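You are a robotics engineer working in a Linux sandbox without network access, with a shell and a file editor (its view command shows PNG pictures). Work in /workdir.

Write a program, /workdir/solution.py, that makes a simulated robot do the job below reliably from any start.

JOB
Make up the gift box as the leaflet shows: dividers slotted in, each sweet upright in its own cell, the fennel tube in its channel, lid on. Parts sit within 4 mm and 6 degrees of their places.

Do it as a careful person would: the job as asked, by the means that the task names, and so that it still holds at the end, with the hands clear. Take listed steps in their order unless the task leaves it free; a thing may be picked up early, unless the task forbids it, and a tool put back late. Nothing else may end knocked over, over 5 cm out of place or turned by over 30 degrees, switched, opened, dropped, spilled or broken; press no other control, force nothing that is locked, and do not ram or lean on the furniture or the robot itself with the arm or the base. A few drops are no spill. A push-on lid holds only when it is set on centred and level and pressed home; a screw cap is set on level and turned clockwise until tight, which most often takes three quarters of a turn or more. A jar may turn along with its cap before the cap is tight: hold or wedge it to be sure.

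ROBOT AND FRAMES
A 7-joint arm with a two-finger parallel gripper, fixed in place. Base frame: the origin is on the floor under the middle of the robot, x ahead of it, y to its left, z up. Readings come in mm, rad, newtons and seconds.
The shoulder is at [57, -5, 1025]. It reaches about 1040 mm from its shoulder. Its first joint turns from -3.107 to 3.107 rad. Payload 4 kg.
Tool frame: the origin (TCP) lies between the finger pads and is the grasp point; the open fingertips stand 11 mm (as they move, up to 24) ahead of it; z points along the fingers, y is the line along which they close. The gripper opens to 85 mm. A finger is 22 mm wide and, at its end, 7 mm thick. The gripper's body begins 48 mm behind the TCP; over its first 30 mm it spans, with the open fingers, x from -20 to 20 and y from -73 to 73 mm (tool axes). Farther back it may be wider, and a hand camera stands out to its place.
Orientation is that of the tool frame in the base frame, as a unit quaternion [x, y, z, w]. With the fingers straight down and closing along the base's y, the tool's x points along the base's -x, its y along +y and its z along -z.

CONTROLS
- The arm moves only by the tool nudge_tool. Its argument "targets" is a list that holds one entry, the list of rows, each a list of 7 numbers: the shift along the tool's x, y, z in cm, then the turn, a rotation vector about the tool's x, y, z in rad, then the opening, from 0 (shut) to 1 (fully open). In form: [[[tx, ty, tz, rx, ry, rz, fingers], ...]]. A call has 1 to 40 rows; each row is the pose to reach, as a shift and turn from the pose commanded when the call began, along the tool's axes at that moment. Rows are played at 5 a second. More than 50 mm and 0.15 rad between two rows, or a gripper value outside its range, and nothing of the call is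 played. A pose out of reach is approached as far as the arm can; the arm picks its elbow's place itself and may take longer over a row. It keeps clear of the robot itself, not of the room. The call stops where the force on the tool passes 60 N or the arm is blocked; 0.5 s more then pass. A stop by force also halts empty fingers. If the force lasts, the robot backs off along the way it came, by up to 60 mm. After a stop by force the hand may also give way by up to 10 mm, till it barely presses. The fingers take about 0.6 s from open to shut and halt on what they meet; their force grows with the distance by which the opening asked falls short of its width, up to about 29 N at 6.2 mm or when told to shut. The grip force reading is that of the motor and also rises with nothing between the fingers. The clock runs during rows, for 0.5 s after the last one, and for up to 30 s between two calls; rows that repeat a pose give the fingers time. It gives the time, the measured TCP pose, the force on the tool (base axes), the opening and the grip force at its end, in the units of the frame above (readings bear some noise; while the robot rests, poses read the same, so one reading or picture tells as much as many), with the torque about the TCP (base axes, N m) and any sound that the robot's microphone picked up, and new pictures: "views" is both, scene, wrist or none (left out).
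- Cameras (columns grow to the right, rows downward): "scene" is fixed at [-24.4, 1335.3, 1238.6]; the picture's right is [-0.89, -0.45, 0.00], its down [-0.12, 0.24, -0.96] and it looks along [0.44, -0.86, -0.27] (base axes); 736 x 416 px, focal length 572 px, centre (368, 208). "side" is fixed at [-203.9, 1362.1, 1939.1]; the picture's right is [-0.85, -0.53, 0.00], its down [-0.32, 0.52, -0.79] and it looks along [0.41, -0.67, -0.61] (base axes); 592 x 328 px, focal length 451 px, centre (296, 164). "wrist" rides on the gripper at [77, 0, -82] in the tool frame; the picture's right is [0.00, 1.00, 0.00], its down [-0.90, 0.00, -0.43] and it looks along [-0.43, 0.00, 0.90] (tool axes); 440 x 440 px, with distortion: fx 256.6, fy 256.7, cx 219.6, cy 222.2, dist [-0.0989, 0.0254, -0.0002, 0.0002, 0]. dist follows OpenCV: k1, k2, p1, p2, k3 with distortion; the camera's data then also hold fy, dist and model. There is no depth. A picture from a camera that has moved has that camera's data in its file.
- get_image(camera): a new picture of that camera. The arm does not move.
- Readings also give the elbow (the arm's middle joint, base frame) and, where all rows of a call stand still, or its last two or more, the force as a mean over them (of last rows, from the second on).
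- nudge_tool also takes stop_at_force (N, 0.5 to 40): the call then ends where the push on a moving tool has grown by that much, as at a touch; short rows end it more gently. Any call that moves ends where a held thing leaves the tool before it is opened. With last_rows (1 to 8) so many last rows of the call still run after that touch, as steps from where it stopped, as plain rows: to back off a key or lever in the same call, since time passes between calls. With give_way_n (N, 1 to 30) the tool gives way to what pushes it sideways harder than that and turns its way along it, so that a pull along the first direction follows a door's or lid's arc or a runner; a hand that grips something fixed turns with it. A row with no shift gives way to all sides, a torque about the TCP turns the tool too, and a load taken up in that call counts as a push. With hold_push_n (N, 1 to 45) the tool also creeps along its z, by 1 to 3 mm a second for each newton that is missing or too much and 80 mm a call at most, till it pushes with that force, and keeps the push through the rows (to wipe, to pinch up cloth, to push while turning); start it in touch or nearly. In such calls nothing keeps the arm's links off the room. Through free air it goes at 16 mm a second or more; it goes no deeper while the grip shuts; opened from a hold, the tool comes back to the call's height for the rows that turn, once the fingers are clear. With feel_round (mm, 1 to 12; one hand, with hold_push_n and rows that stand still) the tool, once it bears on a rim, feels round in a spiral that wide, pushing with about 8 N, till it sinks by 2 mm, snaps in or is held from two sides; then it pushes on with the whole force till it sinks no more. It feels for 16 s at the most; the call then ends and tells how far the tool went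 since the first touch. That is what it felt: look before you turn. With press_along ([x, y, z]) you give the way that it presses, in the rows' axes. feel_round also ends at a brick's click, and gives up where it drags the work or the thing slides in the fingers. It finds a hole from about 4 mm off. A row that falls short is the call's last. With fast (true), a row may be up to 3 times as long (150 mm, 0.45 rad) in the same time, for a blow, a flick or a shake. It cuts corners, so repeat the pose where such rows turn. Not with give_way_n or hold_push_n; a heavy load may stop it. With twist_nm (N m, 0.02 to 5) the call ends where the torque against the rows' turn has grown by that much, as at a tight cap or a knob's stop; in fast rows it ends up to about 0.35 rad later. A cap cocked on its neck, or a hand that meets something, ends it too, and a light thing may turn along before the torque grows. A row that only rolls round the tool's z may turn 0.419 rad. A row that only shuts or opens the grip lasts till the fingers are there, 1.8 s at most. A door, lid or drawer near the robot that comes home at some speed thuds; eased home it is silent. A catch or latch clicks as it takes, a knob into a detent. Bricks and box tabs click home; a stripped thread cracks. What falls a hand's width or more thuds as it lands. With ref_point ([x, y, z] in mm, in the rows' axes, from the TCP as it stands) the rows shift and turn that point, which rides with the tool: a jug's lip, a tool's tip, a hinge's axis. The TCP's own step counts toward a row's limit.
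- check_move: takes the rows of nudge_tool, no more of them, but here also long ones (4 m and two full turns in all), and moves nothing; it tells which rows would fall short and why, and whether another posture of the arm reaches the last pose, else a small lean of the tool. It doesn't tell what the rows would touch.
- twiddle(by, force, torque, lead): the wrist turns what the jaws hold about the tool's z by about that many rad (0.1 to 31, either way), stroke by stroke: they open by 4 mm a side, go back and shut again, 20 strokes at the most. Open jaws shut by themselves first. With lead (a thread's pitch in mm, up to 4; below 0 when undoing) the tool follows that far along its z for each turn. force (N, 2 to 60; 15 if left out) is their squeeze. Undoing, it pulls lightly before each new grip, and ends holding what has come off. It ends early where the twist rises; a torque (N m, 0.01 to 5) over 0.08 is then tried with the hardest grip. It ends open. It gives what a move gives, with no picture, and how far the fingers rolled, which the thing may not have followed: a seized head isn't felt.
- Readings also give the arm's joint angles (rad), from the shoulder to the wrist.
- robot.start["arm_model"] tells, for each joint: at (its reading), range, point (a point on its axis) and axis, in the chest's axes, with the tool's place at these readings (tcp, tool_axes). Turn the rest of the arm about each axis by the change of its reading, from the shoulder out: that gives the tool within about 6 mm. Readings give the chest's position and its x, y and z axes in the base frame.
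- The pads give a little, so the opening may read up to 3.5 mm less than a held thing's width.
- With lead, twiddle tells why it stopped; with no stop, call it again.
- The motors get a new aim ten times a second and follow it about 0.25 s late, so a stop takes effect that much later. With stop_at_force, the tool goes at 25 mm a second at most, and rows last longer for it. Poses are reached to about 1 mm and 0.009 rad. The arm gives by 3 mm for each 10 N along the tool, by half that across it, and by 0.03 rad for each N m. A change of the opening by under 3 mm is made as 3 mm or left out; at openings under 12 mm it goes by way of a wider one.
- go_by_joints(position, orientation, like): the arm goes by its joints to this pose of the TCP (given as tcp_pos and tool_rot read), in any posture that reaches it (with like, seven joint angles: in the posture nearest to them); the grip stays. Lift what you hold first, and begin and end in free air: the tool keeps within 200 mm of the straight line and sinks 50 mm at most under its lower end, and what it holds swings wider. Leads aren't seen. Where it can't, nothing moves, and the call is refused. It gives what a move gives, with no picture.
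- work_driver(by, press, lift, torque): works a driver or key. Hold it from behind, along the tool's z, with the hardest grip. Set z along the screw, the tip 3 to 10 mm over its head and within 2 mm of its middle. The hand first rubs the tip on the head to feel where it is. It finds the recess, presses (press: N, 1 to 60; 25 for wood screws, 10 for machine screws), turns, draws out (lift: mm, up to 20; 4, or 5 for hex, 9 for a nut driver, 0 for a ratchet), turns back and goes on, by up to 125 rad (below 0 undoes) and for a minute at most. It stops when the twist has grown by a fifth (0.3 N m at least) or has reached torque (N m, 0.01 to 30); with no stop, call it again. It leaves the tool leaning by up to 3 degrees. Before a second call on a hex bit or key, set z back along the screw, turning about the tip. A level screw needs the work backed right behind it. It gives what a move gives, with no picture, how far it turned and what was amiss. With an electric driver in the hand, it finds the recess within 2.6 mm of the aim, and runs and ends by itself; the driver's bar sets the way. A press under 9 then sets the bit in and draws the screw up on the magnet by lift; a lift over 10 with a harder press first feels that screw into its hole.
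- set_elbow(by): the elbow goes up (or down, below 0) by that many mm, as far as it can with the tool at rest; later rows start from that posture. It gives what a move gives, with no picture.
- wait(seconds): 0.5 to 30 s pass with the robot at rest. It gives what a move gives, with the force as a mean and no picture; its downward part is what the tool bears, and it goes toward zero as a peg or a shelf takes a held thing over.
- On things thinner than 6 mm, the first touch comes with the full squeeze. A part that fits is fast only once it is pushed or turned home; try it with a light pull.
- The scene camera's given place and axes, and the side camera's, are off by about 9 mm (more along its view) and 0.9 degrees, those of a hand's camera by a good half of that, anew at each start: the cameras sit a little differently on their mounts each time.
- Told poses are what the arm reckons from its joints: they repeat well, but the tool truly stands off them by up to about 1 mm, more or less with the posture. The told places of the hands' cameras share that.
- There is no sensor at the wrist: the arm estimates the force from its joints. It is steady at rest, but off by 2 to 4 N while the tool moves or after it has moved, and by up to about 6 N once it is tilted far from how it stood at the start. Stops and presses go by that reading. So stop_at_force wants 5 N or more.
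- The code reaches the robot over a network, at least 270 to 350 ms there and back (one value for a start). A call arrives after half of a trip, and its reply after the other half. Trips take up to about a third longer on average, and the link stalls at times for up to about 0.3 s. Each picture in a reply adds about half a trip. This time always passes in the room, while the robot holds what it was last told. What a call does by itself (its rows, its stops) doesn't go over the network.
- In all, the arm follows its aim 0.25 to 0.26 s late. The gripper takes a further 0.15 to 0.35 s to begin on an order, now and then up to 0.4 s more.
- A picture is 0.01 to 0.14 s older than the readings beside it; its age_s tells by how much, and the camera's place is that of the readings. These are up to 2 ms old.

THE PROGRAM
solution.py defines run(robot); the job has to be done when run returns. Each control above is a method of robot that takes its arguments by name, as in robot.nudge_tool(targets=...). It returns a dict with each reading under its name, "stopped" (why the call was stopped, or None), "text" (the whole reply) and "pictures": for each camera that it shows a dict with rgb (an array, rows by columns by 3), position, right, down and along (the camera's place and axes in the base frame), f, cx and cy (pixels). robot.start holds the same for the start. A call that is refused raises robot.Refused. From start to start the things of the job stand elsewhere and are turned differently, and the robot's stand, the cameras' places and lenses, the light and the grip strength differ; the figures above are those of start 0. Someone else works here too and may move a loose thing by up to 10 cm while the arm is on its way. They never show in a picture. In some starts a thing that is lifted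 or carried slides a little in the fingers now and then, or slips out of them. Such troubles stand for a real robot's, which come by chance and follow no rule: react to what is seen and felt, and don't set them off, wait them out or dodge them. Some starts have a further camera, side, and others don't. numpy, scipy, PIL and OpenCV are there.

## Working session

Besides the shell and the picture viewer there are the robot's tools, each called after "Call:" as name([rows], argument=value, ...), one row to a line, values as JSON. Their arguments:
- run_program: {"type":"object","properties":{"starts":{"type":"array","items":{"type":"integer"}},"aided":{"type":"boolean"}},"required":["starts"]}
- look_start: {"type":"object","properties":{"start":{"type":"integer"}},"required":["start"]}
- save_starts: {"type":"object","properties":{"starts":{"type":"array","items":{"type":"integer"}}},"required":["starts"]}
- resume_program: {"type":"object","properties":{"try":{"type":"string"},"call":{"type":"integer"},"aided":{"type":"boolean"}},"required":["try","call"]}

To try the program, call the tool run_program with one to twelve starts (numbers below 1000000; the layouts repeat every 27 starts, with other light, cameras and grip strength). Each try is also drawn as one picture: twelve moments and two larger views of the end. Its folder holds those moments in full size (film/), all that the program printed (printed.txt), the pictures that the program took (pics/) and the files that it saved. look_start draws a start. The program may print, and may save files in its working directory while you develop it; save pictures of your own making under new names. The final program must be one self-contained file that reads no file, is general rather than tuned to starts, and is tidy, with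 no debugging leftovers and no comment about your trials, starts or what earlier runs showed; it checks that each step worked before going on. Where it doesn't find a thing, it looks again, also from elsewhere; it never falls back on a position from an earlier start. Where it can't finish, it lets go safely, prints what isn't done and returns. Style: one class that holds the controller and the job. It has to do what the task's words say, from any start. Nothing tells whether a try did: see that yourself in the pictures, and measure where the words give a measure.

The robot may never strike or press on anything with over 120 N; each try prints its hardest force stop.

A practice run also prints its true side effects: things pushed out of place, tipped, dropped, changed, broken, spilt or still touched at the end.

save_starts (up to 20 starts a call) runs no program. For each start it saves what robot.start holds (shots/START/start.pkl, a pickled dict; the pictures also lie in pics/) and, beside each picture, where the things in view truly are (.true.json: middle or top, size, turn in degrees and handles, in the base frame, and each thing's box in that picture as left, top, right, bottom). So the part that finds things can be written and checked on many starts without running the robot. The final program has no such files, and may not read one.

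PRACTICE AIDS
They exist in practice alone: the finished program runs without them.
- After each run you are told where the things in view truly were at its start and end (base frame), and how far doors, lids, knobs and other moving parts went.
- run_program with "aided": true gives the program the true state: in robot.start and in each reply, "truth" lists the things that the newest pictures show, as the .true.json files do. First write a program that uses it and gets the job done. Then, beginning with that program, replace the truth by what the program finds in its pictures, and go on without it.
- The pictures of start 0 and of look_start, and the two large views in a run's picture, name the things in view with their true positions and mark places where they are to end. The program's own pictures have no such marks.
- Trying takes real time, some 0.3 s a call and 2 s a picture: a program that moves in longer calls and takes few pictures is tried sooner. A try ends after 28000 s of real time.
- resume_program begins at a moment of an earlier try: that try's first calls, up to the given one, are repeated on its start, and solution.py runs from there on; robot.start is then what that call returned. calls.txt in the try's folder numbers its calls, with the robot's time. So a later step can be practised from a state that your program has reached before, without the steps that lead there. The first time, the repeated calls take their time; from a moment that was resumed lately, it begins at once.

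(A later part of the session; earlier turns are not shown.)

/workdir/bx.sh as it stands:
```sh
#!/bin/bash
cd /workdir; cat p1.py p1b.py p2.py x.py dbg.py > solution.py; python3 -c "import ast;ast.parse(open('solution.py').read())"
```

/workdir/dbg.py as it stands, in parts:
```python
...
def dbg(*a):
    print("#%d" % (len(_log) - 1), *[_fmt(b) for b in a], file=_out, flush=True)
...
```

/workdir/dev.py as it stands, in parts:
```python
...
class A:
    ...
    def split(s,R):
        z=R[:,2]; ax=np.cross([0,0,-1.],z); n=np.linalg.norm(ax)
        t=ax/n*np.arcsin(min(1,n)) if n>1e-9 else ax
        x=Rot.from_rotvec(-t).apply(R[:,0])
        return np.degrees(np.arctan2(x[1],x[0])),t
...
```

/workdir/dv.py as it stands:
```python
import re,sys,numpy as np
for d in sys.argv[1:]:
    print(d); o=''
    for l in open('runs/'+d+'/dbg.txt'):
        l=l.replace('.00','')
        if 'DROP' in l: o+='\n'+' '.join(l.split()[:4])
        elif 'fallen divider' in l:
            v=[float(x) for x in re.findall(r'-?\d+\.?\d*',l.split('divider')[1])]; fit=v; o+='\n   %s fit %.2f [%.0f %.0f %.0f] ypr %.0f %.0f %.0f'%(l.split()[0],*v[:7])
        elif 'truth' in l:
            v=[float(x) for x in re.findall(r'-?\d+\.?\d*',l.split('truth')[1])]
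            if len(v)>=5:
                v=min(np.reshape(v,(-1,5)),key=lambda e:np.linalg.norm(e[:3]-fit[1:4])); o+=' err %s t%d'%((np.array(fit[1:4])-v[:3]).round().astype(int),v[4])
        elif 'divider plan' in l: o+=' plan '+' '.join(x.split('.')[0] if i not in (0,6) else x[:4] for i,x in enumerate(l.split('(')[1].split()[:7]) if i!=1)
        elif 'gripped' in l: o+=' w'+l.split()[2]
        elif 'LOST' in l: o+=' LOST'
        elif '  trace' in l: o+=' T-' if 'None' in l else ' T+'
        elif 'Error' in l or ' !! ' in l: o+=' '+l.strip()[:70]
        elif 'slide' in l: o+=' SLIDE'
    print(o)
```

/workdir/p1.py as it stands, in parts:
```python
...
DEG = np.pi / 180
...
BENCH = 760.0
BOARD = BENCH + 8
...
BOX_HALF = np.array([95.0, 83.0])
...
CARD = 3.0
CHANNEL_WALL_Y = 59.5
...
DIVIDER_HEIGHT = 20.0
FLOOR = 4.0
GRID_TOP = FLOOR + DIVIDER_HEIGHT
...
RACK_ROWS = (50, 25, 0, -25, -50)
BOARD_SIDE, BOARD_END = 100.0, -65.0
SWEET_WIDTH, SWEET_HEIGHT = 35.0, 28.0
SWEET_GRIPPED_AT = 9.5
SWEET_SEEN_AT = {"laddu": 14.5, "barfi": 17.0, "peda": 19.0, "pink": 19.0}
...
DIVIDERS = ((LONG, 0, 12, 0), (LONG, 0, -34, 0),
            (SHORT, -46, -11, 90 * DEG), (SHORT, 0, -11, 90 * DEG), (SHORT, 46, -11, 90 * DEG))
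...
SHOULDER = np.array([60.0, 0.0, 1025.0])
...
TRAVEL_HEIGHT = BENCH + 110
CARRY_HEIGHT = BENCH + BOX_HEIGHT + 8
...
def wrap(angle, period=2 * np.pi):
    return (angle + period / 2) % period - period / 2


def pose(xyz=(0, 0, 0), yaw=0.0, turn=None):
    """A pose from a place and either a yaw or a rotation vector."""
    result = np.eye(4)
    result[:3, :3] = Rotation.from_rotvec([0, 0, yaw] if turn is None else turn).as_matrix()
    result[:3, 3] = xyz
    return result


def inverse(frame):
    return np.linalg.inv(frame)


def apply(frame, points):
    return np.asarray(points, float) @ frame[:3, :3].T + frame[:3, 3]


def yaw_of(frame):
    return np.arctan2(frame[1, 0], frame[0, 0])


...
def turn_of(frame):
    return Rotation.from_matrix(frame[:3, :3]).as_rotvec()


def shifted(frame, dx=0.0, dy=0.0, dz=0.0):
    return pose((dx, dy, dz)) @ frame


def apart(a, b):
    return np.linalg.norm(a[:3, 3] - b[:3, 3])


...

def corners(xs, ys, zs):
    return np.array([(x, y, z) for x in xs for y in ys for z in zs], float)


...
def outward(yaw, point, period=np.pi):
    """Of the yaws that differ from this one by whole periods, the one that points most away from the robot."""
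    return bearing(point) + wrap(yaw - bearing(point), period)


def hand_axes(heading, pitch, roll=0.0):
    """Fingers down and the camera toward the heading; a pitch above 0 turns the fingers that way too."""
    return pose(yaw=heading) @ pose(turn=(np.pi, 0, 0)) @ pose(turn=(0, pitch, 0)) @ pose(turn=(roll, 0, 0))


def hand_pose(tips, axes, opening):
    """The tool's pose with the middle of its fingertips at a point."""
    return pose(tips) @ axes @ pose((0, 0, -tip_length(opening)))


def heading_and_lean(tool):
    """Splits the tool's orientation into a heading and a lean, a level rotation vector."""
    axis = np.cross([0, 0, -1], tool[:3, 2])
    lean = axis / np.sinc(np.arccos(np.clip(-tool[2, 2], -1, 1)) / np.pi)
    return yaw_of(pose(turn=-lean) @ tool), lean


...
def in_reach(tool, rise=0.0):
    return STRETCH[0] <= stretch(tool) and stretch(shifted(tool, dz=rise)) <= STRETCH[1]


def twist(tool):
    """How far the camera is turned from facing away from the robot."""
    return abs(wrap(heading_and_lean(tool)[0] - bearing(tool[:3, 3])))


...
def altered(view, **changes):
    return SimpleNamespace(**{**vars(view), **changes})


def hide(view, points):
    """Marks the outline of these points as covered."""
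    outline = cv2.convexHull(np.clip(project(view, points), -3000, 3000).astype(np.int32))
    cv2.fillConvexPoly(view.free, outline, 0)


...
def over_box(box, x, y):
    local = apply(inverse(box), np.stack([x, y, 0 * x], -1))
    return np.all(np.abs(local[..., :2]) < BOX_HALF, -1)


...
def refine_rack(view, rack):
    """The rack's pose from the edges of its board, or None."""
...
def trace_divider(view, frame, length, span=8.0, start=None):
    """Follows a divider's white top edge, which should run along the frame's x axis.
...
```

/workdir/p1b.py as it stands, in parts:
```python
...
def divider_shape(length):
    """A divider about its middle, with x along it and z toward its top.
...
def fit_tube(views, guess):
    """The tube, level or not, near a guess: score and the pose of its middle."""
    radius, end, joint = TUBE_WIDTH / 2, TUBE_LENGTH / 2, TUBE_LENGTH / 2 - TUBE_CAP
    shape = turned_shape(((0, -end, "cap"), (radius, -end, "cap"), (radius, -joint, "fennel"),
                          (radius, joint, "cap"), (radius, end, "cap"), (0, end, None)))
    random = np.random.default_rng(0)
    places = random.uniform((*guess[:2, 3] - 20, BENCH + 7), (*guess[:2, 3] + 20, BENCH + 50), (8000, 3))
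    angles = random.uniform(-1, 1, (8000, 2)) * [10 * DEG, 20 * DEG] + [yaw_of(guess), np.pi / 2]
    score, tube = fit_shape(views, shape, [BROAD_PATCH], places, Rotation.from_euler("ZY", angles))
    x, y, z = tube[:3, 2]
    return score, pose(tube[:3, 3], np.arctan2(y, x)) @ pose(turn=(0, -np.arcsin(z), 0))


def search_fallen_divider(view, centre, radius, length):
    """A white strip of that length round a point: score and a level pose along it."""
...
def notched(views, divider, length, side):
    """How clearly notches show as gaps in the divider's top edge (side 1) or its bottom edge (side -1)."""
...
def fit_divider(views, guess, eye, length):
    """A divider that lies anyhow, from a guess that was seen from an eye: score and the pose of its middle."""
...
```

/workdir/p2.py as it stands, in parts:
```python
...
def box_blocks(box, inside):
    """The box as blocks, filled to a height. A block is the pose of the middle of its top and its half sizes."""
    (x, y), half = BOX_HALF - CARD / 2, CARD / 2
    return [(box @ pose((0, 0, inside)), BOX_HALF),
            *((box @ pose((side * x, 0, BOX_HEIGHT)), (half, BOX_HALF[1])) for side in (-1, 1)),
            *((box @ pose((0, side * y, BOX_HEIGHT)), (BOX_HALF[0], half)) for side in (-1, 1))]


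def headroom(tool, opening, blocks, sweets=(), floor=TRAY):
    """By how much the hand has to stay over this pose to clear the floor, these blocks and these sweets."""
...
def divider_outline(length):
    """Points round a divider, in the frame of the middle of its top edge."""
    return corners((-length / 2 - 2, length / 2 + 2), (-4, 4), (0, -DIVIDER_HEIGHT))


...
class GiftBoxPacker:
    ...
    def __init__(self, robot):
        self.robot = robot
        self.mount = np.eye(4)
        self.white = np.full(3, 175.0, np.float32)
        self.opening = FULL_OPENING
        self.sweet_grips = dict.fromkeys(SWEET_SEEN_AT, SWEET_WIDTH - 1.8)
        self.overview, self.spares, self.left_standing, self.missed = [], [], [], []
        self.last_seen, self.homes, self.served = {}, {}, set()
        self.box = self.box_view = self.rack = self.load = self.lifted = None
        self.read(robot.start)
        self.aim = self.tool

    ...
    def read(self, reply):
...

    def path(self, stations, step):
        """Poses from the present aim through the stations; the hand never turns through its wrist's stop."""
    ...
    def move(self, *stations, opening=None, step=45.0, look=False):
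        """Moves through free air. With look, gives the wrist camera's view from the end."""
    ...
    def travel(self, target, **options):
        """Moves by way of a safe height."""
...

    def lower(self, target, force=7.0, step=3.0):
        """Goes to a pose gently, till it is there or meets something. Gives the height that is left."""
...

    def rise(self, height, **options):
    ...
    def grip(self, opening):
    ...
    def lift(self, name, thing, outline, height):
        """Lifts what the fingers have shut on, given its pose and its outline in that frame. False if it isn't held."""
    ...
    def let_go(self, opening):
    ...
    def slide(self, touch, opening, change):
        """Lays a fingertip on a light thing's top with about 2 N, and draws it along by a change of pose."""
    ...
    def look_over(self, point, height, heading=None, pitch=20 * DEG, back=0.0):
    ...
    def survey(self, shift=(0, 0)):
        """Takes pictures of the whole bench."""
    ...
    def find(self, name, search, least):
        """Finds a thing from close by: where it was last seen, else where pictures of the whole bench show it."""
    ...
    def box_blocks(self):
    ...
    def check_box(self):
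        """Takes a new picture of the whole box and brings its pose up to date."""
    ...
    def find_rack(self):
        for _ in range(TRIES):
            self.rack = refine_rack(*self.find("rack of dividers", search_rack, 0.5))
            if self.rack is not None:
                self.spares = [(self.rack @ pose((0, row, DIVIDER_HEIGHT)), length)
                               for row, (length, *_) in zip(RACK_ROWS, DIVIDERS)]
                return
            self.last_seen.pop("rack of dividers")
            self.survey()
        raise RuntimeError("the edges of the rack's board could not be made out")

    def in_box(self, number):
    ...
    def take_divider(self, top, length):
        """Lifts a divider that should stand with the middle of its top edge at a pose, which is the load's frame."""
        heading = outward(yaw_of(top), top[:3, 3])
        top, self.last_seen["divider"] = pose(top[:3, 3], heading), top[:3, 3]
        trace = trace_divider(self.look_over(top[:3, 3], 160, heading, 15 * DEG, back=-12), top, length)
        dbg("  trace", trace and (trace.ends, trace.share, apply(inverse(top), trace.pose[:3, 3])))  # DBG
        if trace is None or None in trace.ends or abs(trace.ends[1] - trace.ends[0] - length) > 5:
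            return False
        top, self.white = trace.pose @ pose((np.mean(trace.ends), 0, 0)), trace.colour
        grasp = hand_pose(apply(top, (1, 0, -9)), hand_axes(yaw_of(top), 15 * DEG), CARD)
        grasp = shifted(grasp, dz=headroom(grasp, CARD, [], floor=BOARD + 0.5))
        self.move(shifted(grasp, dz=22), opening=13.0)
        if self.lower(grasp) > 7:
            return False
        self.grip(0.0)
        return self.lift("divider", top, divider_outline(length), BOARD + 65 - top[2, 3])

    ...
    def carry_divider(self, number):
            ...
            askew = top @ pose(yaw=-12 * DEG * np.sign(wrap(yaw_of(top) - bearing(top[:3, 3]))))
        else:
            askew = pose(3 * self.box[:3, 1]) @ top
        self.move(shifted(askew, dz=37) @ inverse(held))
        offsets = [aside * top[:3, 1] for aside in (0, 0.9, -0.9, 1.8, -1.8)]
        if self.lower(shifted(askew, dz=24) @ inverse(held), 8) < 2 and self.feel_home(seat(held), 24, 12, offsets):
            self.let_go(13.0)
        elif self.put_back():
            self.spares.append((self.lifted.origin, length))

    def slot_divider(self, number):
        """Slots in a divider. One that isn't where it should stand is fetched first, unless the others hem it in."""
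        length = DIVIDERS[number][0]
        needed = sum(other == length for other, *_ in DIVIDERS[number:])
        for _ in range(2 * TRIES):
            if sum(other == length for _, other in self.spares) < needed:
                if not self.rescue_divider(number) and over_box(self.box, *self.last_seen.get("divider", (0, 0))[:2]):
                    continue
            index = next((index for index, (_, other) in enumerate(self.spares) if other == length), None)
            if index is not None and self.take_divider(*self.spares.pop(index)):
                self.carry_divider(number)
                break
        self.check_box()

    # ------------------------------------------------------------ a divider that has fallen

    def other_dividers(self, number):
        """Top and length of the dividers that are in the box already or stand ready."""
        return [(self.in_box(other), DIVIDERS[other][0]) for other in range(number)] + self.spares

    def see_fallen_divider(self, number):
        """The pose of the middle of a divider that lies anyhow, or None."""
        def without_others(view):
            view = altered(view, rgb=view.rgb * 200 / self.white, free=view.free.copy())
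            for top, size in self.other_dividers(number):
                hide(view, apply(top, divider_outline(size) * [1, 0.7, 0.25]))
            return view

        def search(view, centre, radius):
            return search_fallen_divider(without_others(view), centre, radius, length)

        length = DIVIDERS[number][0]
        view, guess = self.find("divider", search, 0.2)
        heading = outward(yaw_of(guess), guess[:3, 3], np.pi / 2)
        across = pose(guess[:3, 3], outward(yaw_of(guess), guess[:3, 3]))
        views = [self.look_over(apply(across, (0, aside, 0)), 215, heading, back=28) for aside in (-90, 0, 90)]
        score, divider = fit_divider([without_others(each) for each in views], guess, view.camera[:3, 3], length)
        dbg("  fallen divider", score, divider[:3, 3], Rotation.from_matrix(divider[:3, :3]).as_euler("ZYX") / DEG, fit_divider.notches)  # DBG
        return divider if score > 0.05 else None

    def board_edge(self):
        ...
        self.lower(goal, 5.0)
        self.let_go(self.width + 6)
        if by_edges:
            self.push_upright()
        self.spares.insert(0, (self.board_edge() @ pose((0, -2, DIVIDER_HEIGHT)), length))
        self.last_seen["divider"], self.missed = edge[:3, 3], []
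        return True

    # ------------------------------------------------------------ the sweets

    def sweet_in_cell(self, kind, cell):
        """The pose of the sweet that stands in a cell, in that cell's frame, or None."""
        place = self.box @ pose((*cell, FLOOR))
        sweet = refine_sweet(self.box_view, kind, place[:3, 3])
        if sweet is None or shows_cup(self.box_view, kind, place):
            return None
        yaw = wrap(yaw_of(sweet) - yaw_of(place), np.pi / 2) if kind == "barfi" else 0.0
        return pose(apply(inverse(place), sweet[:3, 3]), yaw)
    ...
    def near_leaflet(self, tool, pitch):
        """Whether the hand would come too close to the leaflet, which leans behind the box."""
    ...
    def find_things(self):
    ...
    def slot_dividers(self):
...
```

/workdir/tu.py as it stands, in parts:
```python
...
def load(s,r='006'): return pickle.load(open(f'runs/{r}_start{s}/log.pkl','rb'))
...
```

View /workdir/runs/029_start1/film.png

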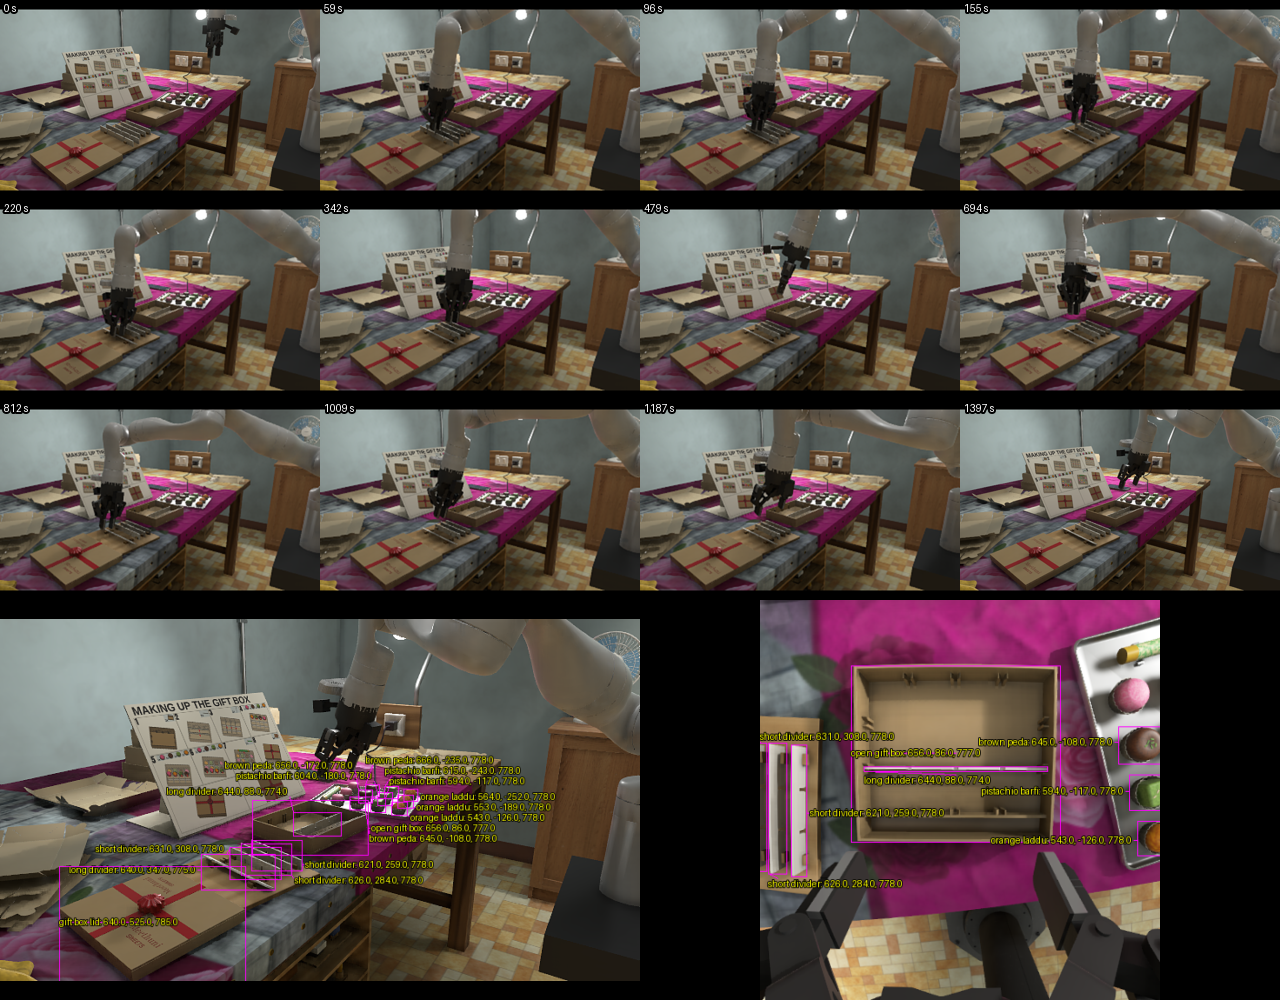

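```bash
cd /workdir && cat mont.py; python3 mont.py runs/029_start1 "[45,46,47,48,56,57]" 3 1.0; python3 dv.py 029_start1 | cut -c1-150 | head -50
```

```text
import pickle,cv2,numpy as np,sys
def mont(ims,cols,sc,fn='v/a.png'):
    ims=list(ims)
    while len(ims)%cols: ims.append(ims[0]*0)
    m=np.vstack([np.hstack(ims[i:i+cols]) for i in range(0,len(ims),cols)])
    cv2.imwrite(fn,cv2.resize(m,None,fx=sc,fy=sc,interpolation=cv2.INTER_CUBIC if sc>=1 else cv2.INTER_AREA)[:,:,::-1])
if __name__=='__main__':
    L=pickle.load(open(sys.argv[1]+'/log.pkl','rb'))
    idx=[max(j for j in range(len(L)) if j<=i%len(L) and 'wrist' in (L[j].get('pictures') or {})) for i in eval(sys.argv[2])]; print(idx); mont([L[i]['pictures']['wrist']['rgb'] for i in idx],int(sys.argv[3]),float(sys.argv[4]),sys.argv[5] if len(sys.argv)>5 else 'v/a.png')
[45, 46, 47, 48, 56, 57]
029_start1
 T+ #16 !! stopped in row 5: the held thing left the tool; the commanded p LOST
   #23 fit 0.86 [641 348 773] ypr 168 -0 -115 plan 45.5 1 0 0 -12 21.9 w17.60 LOST T+
   #48 fit 1.03 [642 348 774] ypr 168 -1 -114 plan 3.01 1 0 0 -12 0.68 w17.30 LOST
   #58 fit 1.04 [641 348 774] ypr 168 0 -114 plan 7.19 1 64 0 -12 1.16 w17.30 LOST
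   #68 fit 1.03 [641 348 774] ypr 168 0 -112 plan 6.43 1 0 0 -12 0.41 w17.30 LOST
   #78 fit 1.04 [642 348 774] ypr 168 -1 -114 plan 5.69 1 -81 0 -12 0 w17.30 LOST
   #88 fit 1.04 [641 348 774] ypr 168 -0 -114 plan 9.20 1 -16 12 -12 3.31 w17.30 LOST
   #98 fit 1.04 [641 348 774] ypr 168 0 -114 plan 9.82 1 64 0 -12 0.47 w17.60 LOST
   #108 fit 1.05 [641 348 774] ypr 168 -0 -113 plan 10.9 1 -81 0 -12 0.62 w17.60 LOST
   #118 fit 1.03 [641 348 774] ypr 168 -1 -113 plan 11.6 1 0 0 -12 0.99 w16.80 LOST
   #129 fit 1.03 [641 348 774] ypr 168 -0 -113 plan 9.96 1 -16 12 12 2.70 w17.60 LOST
   #139 fit 1.01 [641 348 774] ypr 168 0 -116 plan 13.9 1 -16 12 -12 3.65 w17.60 LOST
   #149 fit 1.04 [641 348 773] ypr 168 0 -116 plan 17.4 1 64 0 -12 2.28 w17.60 LOST
   #159 fit 1.04 [641 348 774] ypr 168 0 -114 plan 15.2 1 -16 12 12 3.34 w17.30 LOST
   #169 fit 1.03 [641 348 775] ypr 168 -0 -113 plan 13.6 1 -81 0 -12 0 w17.30 LOST
   #179 fit 1.05 [641 348 773] ypr 168 -0 -112 plan 15.8 1 0 0 -12 1.13 w17.90 LOST
   #189 fit 1.04 [641 348 774] ypr 168 0 -115 plan 18.2 1 -16 12 -12 3.81 w17.60 LOST
   #199 fit 1.05 [641 348 774] ypr 168 -0 -113 plan 18.6 1 -81 0 -12 0.48 w17.60 LOST
   #210 fit 1.04 [641 348 774] ypr 168 0 -115 plan 19.8 1 64 0 -12 1.49 w17.60 LOST
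   #220 fit 1.04 [641 348 774] ypr 168 0 -117 plan 20.2 1 -16 12 12 3.81 w17.30 LOST
   #230 fit 1.05 [641 348 774] ypr 169 -0 -115 plan 21.2 1 0 0 -12 1.77 w17.30 LOST
   #240 fit 1.04 [641 348 773] ypr 168 0 -114 plan 22.4 1 -16 12 -12 3.93 w17.60 LOST
   #250 fit 1.04 [642 348 774] ypr 168 -0 -117 plan 22.6 2 -48 24 30 15.2 w0 LOST
   #260 fit 1.04 [641 348 774] ypr 168 0 -114 plan 22.7 1 64 0 -12 0.96 w17.60 LOST
   #270 fit 1.04 [641 348 774] ypr 168 -0 -113 plan 22.0 1 -81 0 -12 0.21 w17.30 LOST
   #280 fit 1.04 [641 348 774] ypr 168 0 -117 plan 23.8 2 -32 24 30 17.2 w0 LOST
   #291 fit 1.04 [641 348 774] ypr 169 -0 -114 plan 23.4 1 -16 12 12 3.43 w17.60 LOST
   #301 fit 1.02 [642 348 774] ypr 168 -0 -118 plan 25.5 2 -48 24 30 14.2 w0 LOST
   #311 fit 1.04 [641 347 773] ypr 168 0 -112 plan 23.2 1 0 0 -12 0.83 w17.60 LOST
   #321 fit 1.03 [641 348 774] ypr 168 -0 -114 plan 24.7 1 -16 12 -12 3.09 w17.60 LOST
   #331 fit 1.03 [642 348 773] ypr 168 -0 -114 plan 28.0 1 81 0 12 10.6 w17.60 LOST
   #341 fit 1.03 [641 348 774] ypr 168 -0 -117 plan 26.9 2 -32 24 30 16.4 w0 LOST
   #351 fit 1.04 [641 348 774] ypr 168 0 -116 plan 28.3 1 64 0 -12 1.69 w17.60 LOST
   #361 fit 1.04 [642 348 774] ypr 168 0 -114 plan 26.4 1 -16 12 12 2.91 w17.90 LOST
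   #372 fit 1.04 [641 348 774] ypr 168 -0 -113 plan 26.2 1 -81 0 -12 0.26 w17.30 LOST
   #382 fit 1.04 [642 348 774] ypr 168 -1 -114 plan 28.6 1 -48 0 -12 12.2 w17.90 LOST
   #392 fit 1.05 [642 348 774] ypr 168 -0 -117 plan 29.6 1 0 0 -12 1.95 w17.60 LOST
   #402 fit 1.04 [641 348 774] ypr 168 0 -113 plan 28.0 1 -16 12 -12 2.73 w17.60 LOST
   #412 fit 1.01 [642 348 774] ypr 168 -0 -116 plan 30.5 2 -48 24 30 15.1 w0 LOST
   #422 fit 1.02 [642 348 774] ypr 168 1 -117 plan 31.4 1 -16 12 12 3.39 w17.60 LOST
   #432 fit 1.04 [641 348 774] ypr 169 -0 -115 plan 31.7 1 64 0 -12 1.40 w17.90 LOST
   #442 fit 1.03 [642 348 774] ypr 168 -0 -118 plan 31.2 2 -32 24 30 16.6 w0 LOST raise RuntimeError("several tries failed") RuntimeError: several tri
```

View /workdir/v/a.png

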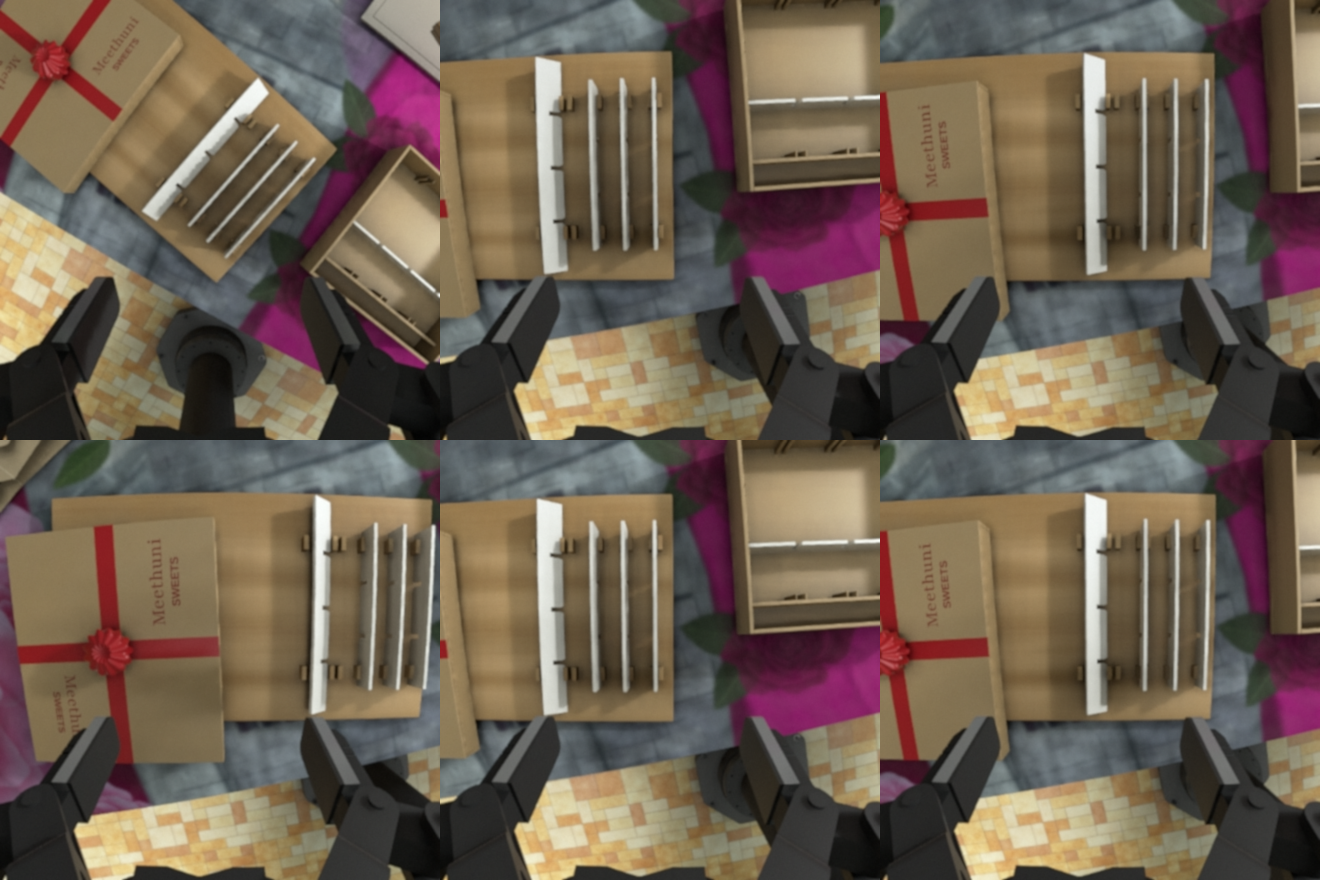

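```bash
cd /workdir && cp p2.py p2_v2.py && cp p1b.py p1b_v2.py && python3 - <<'EOF'
s=open('p2.py').read()
a=s.index("    def slot_divider(self, number):")
b=s.index("    # ------------------------------------------------------------ the sweets\n")
new='''    def slot_divider(self, number):
        """Slots in a divider. One that isn't where it should stand is fetched first, unless the others hem it in."""
        length = DIVIDERS[number][0]
        needed = sum(other == length for other, *_ in DIVIDERS[number:])
        if sum(other == length for _, other in self.spares) < needed:
            self.rescue_divider(number)
        index = next((index for index, (_, other) in enumerate(self.spares) if other == length), None)
        if index is not None and self.take_divider(self.rack @ self.spares.pop(index)[0], length):
            self.carry_divider(number)
        self.check_box()

    # ------------------------------------------------------------ a divider that has fallen

    def other_dividers(self, number):
        """Top and length of the dividers that are in the box already or stand ready."""
        return ([(self.in_box(other), DIVIDERS[other][0]) for other in range(number)]
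                + [(self.rack @ top, length) for top, length in self.spares])

    def divider_blocks(self, number):
        """What the hand has to clear: the box and its channel, the board, the rack's pegs and the other dividers."""
        return [*box_blocks(self.box, FLOOR),
                (self.box @ pose((0, CHANNEL_WALL_Y, GRID_TOP)), (BOX_HALF[0], CARD / 2)),
                (self.rack @ pose((0, 100, 0)), (BOARD_SIDE, 100 - BOARD_END)),
                *((self.rack @ pose((side * 46, 0, 12)), (6, 57)) for side in (-1, 1)),
                *((top, (length / 2, CARD / 2)) for top, length in self.other_dividers(number))]

    def board_edge(self):
        """A frame at the foot of the board's side that faces the robot, with y into the board."""
        sides = [self.rack @ pose((side * BOARD_SIDE, -5, BENCH - BOARD), side * np.pi / 2) for side in (-1, 1)]
        return min(sides, key=lambda edge: np.linalg.norm(edge[:3, 3] - SHOULDER))

    def see_fallen_divider(self, number):
        """The pose of the middle of a divider that lies anyhow between the rack and the box, or None."""
        def without_others(view):
            view = altered(view, rgb=view.rgb * 200 / self.white, free=view.free.copy())
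            for top, size in self.other_dividers(number):
                hide(view, apply(top, divider_outline(size) * [1, 0.7, 0.25]))
            return view

        def search(view, *_):
            between = (0.62 * self.rack + 0.38 * self.box)[:3, 3]
            return search_fallen_divider(without_others(view), between, 0.62 * apart(self.rack, self.box) + 55, length)

        length = DIVIDERS[number][0]
        view, guess = self.find("divider", search, 0.15)
        heading = outward(yaw_of(guess), guess[:3, 3], np.pi / 2)
        across = pose(guess[:3, 3], outward(yaw_of(guess), guess[:3, 3]))
        views = [self.look_over(apply(across, (0, aside, 0)), 215, heading, back=28) for aside in (-90, 0, 90)]
        score, divider = fit_divider([without_others(each) for each in views], guess, view.camera[:3, 3], length)
        dbg("  fallen divider", score, divider[:3, 3], Rotation.from_matrix(divider[:3, :3]).as_euler("ZYX") / DEG, fit_divider.notches)  # DBG
        return divider if score > 0.05 else None

    def edge_pose(self, held):
        """The tool's pose that sets a divider down at the board's edge.

        One that is held by its faces stands there, or falls flat if it is upside down.
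        One that is held by its edges lies a little more than half over the edge, so that it tips.
        """
        if abs(held[1, 1]) < 0.95:
            place = pose((0, -2.5, BOARD - BENCH + 2), turn=(-np.pi / 2, 0, 0))
        elif held[2, 2] < 0:
            place = pose((0, -BESIDE_BOARD, 10))
        else:
            place = pose((0, -BESIDE_BOARD - 2, 10), turn=(210 * DEG, 0, 0))
        tools = (self.board_edge() @ place @ pose(yaw=half) @ inverse(held) for half in (0, np.pi))
        return min(tools, key=lambda tool: 10 * tool[2, 2] + twist(tool))

    def plan_divider_grasp(self, divider, length, blocks, failed):
        """The grasp that reaches best past both sides of a divider: how far it does, its pose and its opening."""
        section = corners([0], (-CARD / 2, CARD / 2), (-DIVIDER_HEIGHT / 2, DIVIDER_HEIGHT / 2))
        choices = []
        for half, roll in product((0, np.pi), np.arange(-24, 25, 8) * DEG):
            square = lengthwise(divider[:3, 3], divider[:3, 0]) @ hand_axes(half, 0, roll)
            _, across, deep = apply(inverse(square) @ divider, section).T
            width = round(np.ptp(across))
            touched = [deep[side * across > (side * across).max() - 1.5].min() for side in (-1, 1)]
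            depth = deep.min() + 10 if width < 9 else deep.max() + 4
            skew = abs(np.sin(2 * np.arccos(abs(square[:3, 1] @ divider[:3, 1]))))
            for along, pitch, play in product(np.linspace(-1, 1, 11) * (length / 2 - 10), (0, 12, 24), (5, 10)):
                tool = square @ hand_pose((along, 0, depth), pose(turn=(0, pitch * DEG, 0)), width)
                over = headroom(tool, width + play, blocks, floor=BENCH)
                past = depth - over + 0.12 * pitch - np.array(touched)
                lean = heading_and_lean(tool)[1]
                cost = 3 * np.sum(np.maximum(4 - past, 0)) + 0.3 * over + 3 * skew + 3 * (play < 10) + abs(along) / 20
                cost += 8 * np.linalg.norm(lean) + np.exp(3 * (twist(tool) - 110 * DEG))
                cost += 4 * sum(apart(tool, other) < 20 for other in failed)
                unfit = not in_reach(tool, 50) or self.near_leaflet(tool, lean @ tool[:3, 1])
                choices.append((cost + 1000 * unfit, past.min(), shifted(tool, dz=over), width + play))
                if cost + 1000 * unfit <= min(choice[0] for choice in choices): best = (cost, unfit, width + play, along, pitch, roll / DEG, past.min(), twist(tool) / DEG)  # DBG
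        dbg("  divider plan", best)  # DBG
        return min(choices, key=lambda choice: choice[0])[1:]

    def fetch_divider(self, divider, length, blocks, grasp, opening):
        """Takes a fallen divider to the board's edge. False if the fingers don't get hold of it."""
        self.travel(grasp @ pose((0, 0, -45)), opening=opening)
        self.lower(grasp, 5.0)
        # The fingers shut in stages, so as not to buckle it if they have it by its edges.
        for stage in (DIVIDER_HEIGHT - 2.5, DIVIDER_HEIGHT - 5.5, 0.0):
            if stage < self.opening and (self.opening == opening or self.width < self.opening + 1):
                self.grip(stage)
        dbg("  gripped", self.width, self.reply["finger_force"])  # DBG
        held = inverse(self.tool) @ divider
        held[1, 3] = 0
        if self.width < 9:
            skew = wrap(np.arctan2(held[1, 2], held[1, 1]), np.pi)
            held = shifted(held, dz=(np.cos(skew) - 1) * DIVIDER_HEIGHT / 2) @ pose(turn=(skew, 0, 0))
        if not self.lift("divider", self.tool @ held, divider_shape(length).points, BENCH + 85 - divider[2, 3]):
            return False
        goal = self.edge_pose(held)
        goal = shifted(goal, dz=headroom(goal, self.width + 4, blocks, floor=BENCH))
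        self.move(shifted(goal, dz=75), step=25.0)
        self.move(shifted(goal, dz=15), step=20.0)
        if self.load:
            self.lower(goal, 5.0)
            self.last_seen["divider"] = self.board_edge()[:3, 3]
            self.let_go(self.width + 6)
        return True

    def drag_divider(self, divider, length, blocks):
        """Draws a divider sideways, to where the fingers have more room."""
        level = lengthwise(divider[:3, 3], divider[:3, 0])
        changes = [pose(side * 11 * level[:3, 1]) for side in (-1, 1)]
        change = max(changes, key=lambda each: self.plan_divider_grasp(each @ divider, length, blocks, [])[0])
        axes = hand_axes(outward(yaw_of(level), level[:3, 3]), 12 * DEG)
        self.slide(hand_pose(apply(level, (0, 0, CARD / 2 + 2)), axes, 0), 0.0, change)

    def push_upright(self, edge):
        """Pushes the foot of a divider that leans on the board's edge till it stands against it."""
        start, end, back = (hand_pose(apply(edge, (0, -11 - gap, 0)), hand_axes(yaw_of(edge) + np.pi / 2, 0), 0)
                            for gap in (22, CARD, 10))
        self.travel(shifted(start, dz=25), opening=0.0)
        self.lower(start, 5.0)
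        self.play(self.path([end, end, back], 1.5), pressing=True)
        dbg("  pushed", self.reply["ft_force"], self.reply["stopped"])  # DBG
        self.rise(35)

    def rescue_divider(self, number):
        """Stands a divider that has fallen up beside the board."""
        length, failed = DIVIDERS[number][0], []
        for _ in range(2 * TRIES):
            rack = refine_rack(self.look_over(apply(self.board_edge(), (0, 40, 0)), 200, back=10), self.rack)
            dbg("RESCUE divider", number, None if rack is None else (inverse(self.rack) @ rack)[:3, 3])  # DBG
            self.rack = self.rack if rack is None else rack
            self.check_box()
            divider = self.see_fallen_divider(number)
            if divider is None:
                self.last_seen.pop("divider")
                self.survey()
                continue
            place = inverse(self.board_edge()) @ divider
            along, off, up = place[:3, 3]
            if abs(place[0, 0]) > 0.995 and abs(along) < 45 and up < 14:
                edge = self.board_edge() @ pose((along, 0, 0))
                if -8 < off < 1 and place[1, 2] > 0.3 and not failed:
                    self.push_upright(edge)
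                    top = edge @ pose((0, -2, DIVIDER_HEIGHT))
                    return self.spares.insert(0, (inverse(self.rack) @ top, length))
                if off < 0 and place[2, 2] > 0.9:
                    top = pose((*divider[:2, 3], BENCH + DIVIDER_HEIGHT), yaw_of(divider))
                    return self.spares.insert(0, (inverse(self.rack) @ top, length))
            blocks = self.divider_blocks(number)
            past, grasp, opening = self.plan_divider_grasp(divider, length, blocks, failed)
            if past > 0.5 and len(failed) % 3 < 2:
                failed = [] if self.fetch_divider(divider, length, blocks, grasp, opening) else failed + [grasp]
            elif any(other == length for _, other in self.spares) and not over_box(self.box, *divider[:2, 3]):
                return
            else:
                self.drag_divider(divider, length, blocks)
                failed = []

'''
s=s[:a]+new+s[b:]
s=s.replace('''                self.spares = [(self.rack @ pose((0, row, DIVIDER_HEIGHT)), length)
                               for row, (length, *_) in zip(RACK_ROWS, DIVIDERS)]
''','')
s=s.replace('''        self.overview, self.spares, self.left_standing, self.missed = [], [], [], []
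''','''        self.spares = [(pose((0, row, DIVIDER_HEIGHT)), length) for row, (length, *_) in zip(RACK_ROWS, DIVIDERS)]
        self.overview, self.left_standing = [], []
''')
s=s.replace("self.spares.append((self.lifted.origin, length))","self.spares.append((inverse(self.rack) @ self.lifted.origin, length))")
s=s.replace('''        trace = trace_divider(self.look_over(top[:3, 3], 160, heading, 15 * DEG, back=-12), top, length)
''','''        view = self.look_over(top[:3, 3], 160, heading, 15 * DEG, back=-12)
        trace = trace_divider(view, top, length)
''')
s=s.replace('''        top, self.white = trace.pose @ pose((np.mean(trace.ends), 0, 0)), trace.colour
''','''        top, self.white = trace.pose @ pose((np.mean(trace.ends), 0, 0)), trace.colour
        dbg("  notches", length, notched([view], shifted(top, dz=-DIVIDER_HEIGHT / 2), length, 1))  # DBG
''')
open('p2.py','w').write(s)
s=open('p1.py').read()
s=s.replace("BOARD_SIDE, BOARD_END = 100.0, -65.0\n","BOARD_SIDE, BOARD_END = 100.0, -65.0\nBESIDE_BOARD = 15.0\n")
s=s.replace('''def corners(xs, ys, zs):''','''def lengthwise(point, way):
    """A frame at a point with its x axis along a unit vector and its y axis level."""
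    return pose(point, np.arctan2(way[1], way[0])) @ pose(turn=(0, -np.arcsin(way[2]), 0))


def corners(xs, ys, zs):''')
open('p1.py','w').write(s)
s=open('p1b.py').read()
s=s.replace('''    x, y, z = tube[:3, 2]
    return score, pose(tube[:3, 3], np.arctan2(y, x)) @ pose(turn=(0, -np.arcsin(z), 0))
''','''    return score, lengthwise(tube[:3, 3], tube[:3, 2])
''')
open('p1b.py','w').write(s)
s=open('dv.py').read()
s=s.replace("elif 'slide' in l: o+=' SLIDE'","elif 'slide' in l: o+=' SLIDE'\n        elif 'pushed' in l: o+=' PUSH'\n        elif 'notches' in l: o+=' n'+l.split()[2][:3]+':'+l.split()[3]")
open('dv.py','w').write(s)
EOF
cat > x.py <<'EOF'

DROPS = 2
class Clumsy(GiftBoxPacker):
    count = {}
    def carry_divider(self, number):
        n = self.count[number] = self.count.get(number, 0) + 1
        if n > DROPS: return super().carry_divider(number)
        top = self.in_box(number); rng = np.random.default_rng(int(abs(self.aim[0, 3]) * 100) + n)
        goal = shifted(pose(top[:3, 3], outward(yaw_of(top), top[:3, 3])) @ inverse(self.load.held), dz=CARRY_HEIGHT - BENCH - FLOOR)
        start = self.rack @ pose((0, RACK_ROWS[number], 65)); start = pose(start[:3, 3], outward(yaw_of(start), start[:3, 3])) @ inverse(self.load.held)
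        if n > 1: self.move(shifted(self.aim, dz=20), start, step=25.0)
        turn = np.copysign(35 * DEG, wrap(heading_and_lean(goal)[0] - heading_and_lean(self.aim)[0]))
        turned = self.aim @ self.load.held @ pose(yaw=turn) @ inverse(self.load.held)
        poses = self.path([shifted(e, dz=TRAVEL_HEIGHT - e[2, 3]) for e in (turned, goal)] + [goal], 25.0)
        k = int(rng.integers(-2, len(poses) + 6))
        poses = (poses + poses[-1:] * 12)[:max(k, 0) + 4] if k > 0 else [self.aim] * 3; poses += poses[-1:] * 3
        rows = [[*(inverse(self.aim) @ e)[:3, 3] / 10, *turn_of(inverse(self.aim) @ e), (14 if i >= k - 1 else 0) / 85] for i, e in enumerate(poses)]
        self.read(self.robot.nudge_tool(targets=[np.array(rows).tolist()], views="none"))
        self.last_seen["divider"] = (self.tool @ self.load.held)[:3, 3]
        self.aim = self.tool; self.load = None; self.opening = 14
        dbg("DROP", number, k, self.tool[:3, 3])
    def see_fallen_divider(self, number):
        d = super().see_fallen_divider(number)
        c = self.last_seen["divider"] if d is None else d[:3, 3]
        T = [t for t in self.reply.get("truth", []) if "divider" in t["name"] and min(np.linalg.norm(top[:3, 3] - [0, 0, 10] - t["centre"]) for top, _ in self.other_dividers(number)) > 5]
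        dbg("  truth", [(t["centre"], t["yaw"], t["tilt"]) for t in T])
        return d

TRIES = 4
def run(robot):
    p = Clumsy(robot)
    p.find_things()
    p.slot_dividers()
EOF
sed -i 's/^DROPS = 2/DROPS = 1/' x.py; ./bx.sh
```

```text
(no output)
```

Call:
run_program(starts=[1,19,6], aided=true)

```text
start 1: the program ran to its end; ended at 338 s after 120 calls; force stops 0; side effects: none; picture: runs/030_start1/film.png
truly, at the start (base frame, mm): open gift box middle [656.0, 86.0, 777.0], turned 83.0 degrees; long divider middle [641.0, 357.0, 778.0], turned -11.0 degrees; long divider middle [636.0, 332.0, 778.0], turned -11.0 degrees; short divider middle [631.0, 308.0, 778.0], turned -11.0 degrees; short divider middle [626.0, 283.0, 778.0], turned -11.0 degrees; short divider middle [621.0, 259.0, 778.0], turned -11.0 degrees; gift box lid middle [640.0, 524.0, 785.0], turned -9.0 degrees; orange laddu middle [543.0, -126.0, 778.0], turned -80.0 degrees; orange laddu middle [553.0, -189.0, 778.0], turned -80.0 degrees; orange laddu middle [564.0, -252.0, 778.0], turned -80.0 degrees; pistachio barfi middle [594.0, -117.0, 778.0], turned -80.0 degrees; pistachio barfi middle [604.0, -180.0, 778.0], turned -80.0 degrees; pistachio barfi middle [615.0, -243.0, 778.0], turned -80.0 degrees; brown peda middle [645.0, -108.0, 778.0], turned -80.0 degrees; brown peda middle [656.0, -172.0, 778.0], turned -80.0 degrees; brown peda middle [666.0, -235.0, 778.0], turned -80.0 degrees
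truly, at the end (base frame, mm): open gift box middle [656.0, 86.0, 777.0], turned 83.0 degrees; long divider middle [644.0, 88.0, 774.0], turned 83.0 degrees; long divider middle [689.0, 82.0, 774.0], turned 83.0 degrees; short divider middle [661.0, 40.0, 774.0], turned -7.0 degrees; short divider middle [666.0, 85.0, 774.0], turned -7.0 degrees; short divider middle [672.0, 131.0, 774.0], turned -7.0 degrees; gift box lid middle [641.0, 524.0, 785.0], turned -9.0 degrees; orange laddu middle [543.0, -126.0, 778.0], turned -80.0 degrees; orange laddu middle [553.0, -189.0, 778.0], turned -80.0 degrees; orange laddu middle [564.0, -252.0, 778.0], turned -80.0 degrees; pistachio barfi middle [594.0, -117.0, 778.0], turned -80.0 degrees; pistachio barfi middle [604.0, -180.0, 778.0], turned -80.0 degrees; pistachio barfi middle [615.0, -243.0, 778.0], turned -80.0 degrees; brown peda middle [645.0, -108.0, 778.0], turned -80.0 degrees; brown peda middle [656.0, -172.0, 778.0], turned -80.0 degrees; brown peda middle [666.0, -235.0, 778.0], turned -80.0 degrees

start 19: the program ran to its end; ended at 355 s after 113 calls; force stops 0; side effects: gb base on the floor; picture: runs/030_start19/film.png
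truly, at the start (base frame, mm): open gift box middle [630.0, 67.0, 777.0], turned 100.0 degrees; long divider middle [570.0, 320.0, 778.0], turned 0.0 degrees; long divider middle [570.0, 295.0, 778.0], turned 0.0 degrees; short divider middle [570.0, 270.0, 778.0], turned 0.0 degrees; short divider middle [570.0, 245.0, 778.0], turned 0.0 degrees; short divider middle [570.0, 220.0, 778.0], turned 0.0 degrees; gift box lid middle [608.0, 448.0, 786.0], turned -13.0 degrees; orange laddu middle [496.0, -132.0, 778.0], turned -82.0 degrees; orange laddu middle [505.0, -195.0, 778.0], turned -82.0 degrees; orange laddu middle [514.0, -259.0, 778.0], turned -82.0 degrees; pistachio barfi middle [548.0, -125.0, 778.0], turned -82.0 degrees; pistachio barfi middle [557.0, -188.0, 778.0], turned -82.0 degrees; pistachio barfi middle [566.0, -252.0, 778.0], turned -82.0 degrees; brown peda middle [599.0, -118.0, 778.0], turned -82.0 degrees; brown peda middle [608.0, -181.0, 778.0], turned -82.0 degrees; brown peda middle [617.0, -244.0, 778.0], turned -82.0 degrees
truly, at the end (base frame, mm): open gift box middle [253.0, 265.0, 19.0], turned -174.0 degrees; long divider middle [230.0, 260.0, 1.0], turned 11.0 degrees; long divider middle [231.0, 210.0, 1.0], turned 1.0 degrees; short divider middle [463.0, 262.0, 766.0], turned -90.0 degrees; short divider middle [569.0, 243.0, 778.0], turned 0.0 degrees; short divider middle [569.0, 218.0, 778.0], turned 0.0 degrees; gift box lid middle [565.0, 505.0, 786.0], turned -19.0 degrees; orange laddu middle [496.0, -132.0, 778.0], turned -82.0 degrees; orange laddu middle [505.0, -195.0, 778.0], turned -82.0 degrees; orange laddu middle [514.0, -259.0, 778.0], turned -82.0 degrees; pistachio barfi middle [548.0, -125.0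, 778.0], turned -82.0 degrees; pistachio barfi middle [557.0, -188.0, 778.0], turned -82.0 degrees; pistachio barfi middle [566.0, -252.0, 778.0], turned -82.0 degrees; brown peda middle [599.0, -118.0, 778.0], turned -82.0 degrees; brown peda middle [608.0, -181.0, 778.0], turned -82.0 degrees; brown peda middle [617.0, -244.0, 778.0], turned -82.0 degrees
EXC

start 6: the program ran to its end; ended at 390 s after 136 calls; force stops 0; side effects: none; picture: runs/030_start6/film.png
truly, at the start (base frame, mm): open gift box middle [602.0, 78.0, 777.0], turned 5.0 degrees; long divider middle [614.0, 358.0, 778.0], turned 2.0 degrees; long divider middle [615.0, 333.0, 778.0], turned 2.0 degrees; short divider middle [616.0, 308.0, 778.0], turned 2.0 degrees; short divider middle [617.0, 283.0, 778.0], turned 2.0 degrees; short divider middle [618.0, 258.0, 778.0], turned 2.0 degrees; gift box lid middle [608.0, 481.0, 786.0], turned -88.0 degrees; orange laddu middle [502.0, -92.0, 778.0], turned -96.0 degrees; orange laddu middle [495.0, -156.0, 778.0], turned -96.0 degrees; orange laddu middle [488.0, -219.0, 778.0], turned -96.0 degrees; pistachio barfi middle [553.0, -98.0, 778.0], turned -96.0 degrees; pistachio barfi middle [547.0, -161.0, 778.0], turned -96.0 degrees; pistachio barfi middle [540.0, -225.0, 778.0], turned -96.0 degrees; brown peda middle [605.0, -103.0, 778.0], turned -96.0 degrees; brown peda middle [598.0, -167.0, 778.0], turned -96.0 degrees; brown peda middle [591.0, -230.0, 778.0], turned -96.0 degrees
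truly, at the end (base frame, mm): open gift box middle [602.0, 78.0, 777.0], turned 5.0 degrees; long divider middle [601.0, 90.0, 774.0], turned 5.0 degrees; long divider middle [605.0, 45.0, 774.0], turned 5.0 degrees; short divider middle [557.0, 64.0, 774.0], turned 95.0 degrees; short divider middle [603.0, 67.0, 774.0], turned 95.0 degrees; short divider middle [649.0, 72.0, 774.0], turned 95.0 degrees; gift box lid middle [608.0, 481.0, 786.0], turned -87.0 degrees; orange laddu middle [502.0, -92.0, 778.0], turned -96.0 degrees; orange laddu middle [495.0, -156.0, 778.0], turned -96.0 degrees; orange laddu middle [488.0, -219.0, 778.0], turned -96.0 degrees; pistachio barfi middle [553.0, -98.0, 778.0], turned -96.0 degrees; pistachio barfi middle [547.0, -161.0, 778.0], turned -96.0 degrees; pistachio barfi middle [540.0, -225.0, 778.0], turned -96.0 degrees; brown peda middle [605.0, -103.0, 778.0], turned -96.0 degrees; brown peda middle [598.0, -167.0, 778.0], turned -96.0 degrees; brown peda middle [591.0, -230.0, 778.0], turned -96.0 degrees
```

```bash
cd /workdir && python3 dv.py 030_start1 030_start19 030_start6 | cut -c1-170 | head -90
```

```text
030_start1
 T+ n182:0.46
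#17 DROP 0 18 T+ n182:0.41
#24 DROP 1 15
   #31 fit 0.23 [676 135 790] ypr 69 -13 52 err [ 0 -1 -5] t15 plan 5.60 29 16 0 -8 6.60 w2.40
   #48 fit 0.21 [520 328 769] ypr 78 0 2 err [ 1  0 -1] t0 T+ n182:0.31 T+ n136:0
#69 DROP 2 -2
   #76 fit 0.23 [636 308 783] ypr 169 -4 11 err [ 1 -1  0] t8 plan 1.59 14 0 0 -8 9.84 w2.40
   #91 fit 0.23 [523 325 769] ypr 79 -1 -1 err [ 1  0 -1] t0 T+ n136:-0 T+ n136:0.01
#111 DROP 3 17 T+ n136:-0
#118 DROP 4 15
030_start19
 T+ n182:0.58
#17 DROP 0 11
   #24 fit 0.18 [593 213 801] ypr 126 3 2 err [ 1  0 -1] t4 plan 1.62 14 -16 0 0 9.88 w2.40
   #39 fit 0.20 [458 263 770] ypr 90 -0 -4 err [ 2 -1  0] t0 T+ n182:0.42 T+ n182:0.59
#60 DROP 1 23 T+ n136:0.01
#67 DROP 2 11
   #74 fit 0.20 [606 164 795] ypr 25 21 1 err [ 0 -1  0] t22 plan 27.4 21 11 0 24 5.25 w6.70 #81 !! stopped in row 10: the held thing left the tool; the commanded  #87 !!
030_start6
 T+ n182:0.52
#17 DROP 0 10
   #24 fit 1.25 [620 218 761] ypr 11 -1 90 err [1 0 0] t90 plan 20.9 30 0 12 0 1.14 w19.90
   #39 fit 1.18 [511 299 765] ypr 93 -1 68 err [-1  0 -2] t57 plan 20.4 30 -81 12 0 0.61 w2.40
   #56 fit 0.19 [506 301 770] ypr 93 -0 -6 err [1 0 0] t0 T+ n182:0.54 T+ n182:0.57
#77 DROP 1 20 T+ n136:0.01
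#84 DROP 2 22 T+ n136:0.01
#91 DROP 3 9
   #98 fit 0.23 [610 203 802] ypr 59 4 -3 err [0 0 0] t4 plan 2.61 14 34 0 0 9.85 w2.40
   #113 fit 0.21 [502 298 770] ypr 93 -0 -4 err [1 0 0] t0 T+ n136:0.02 T+ n136:0.01
#134 DROP 4 22
```

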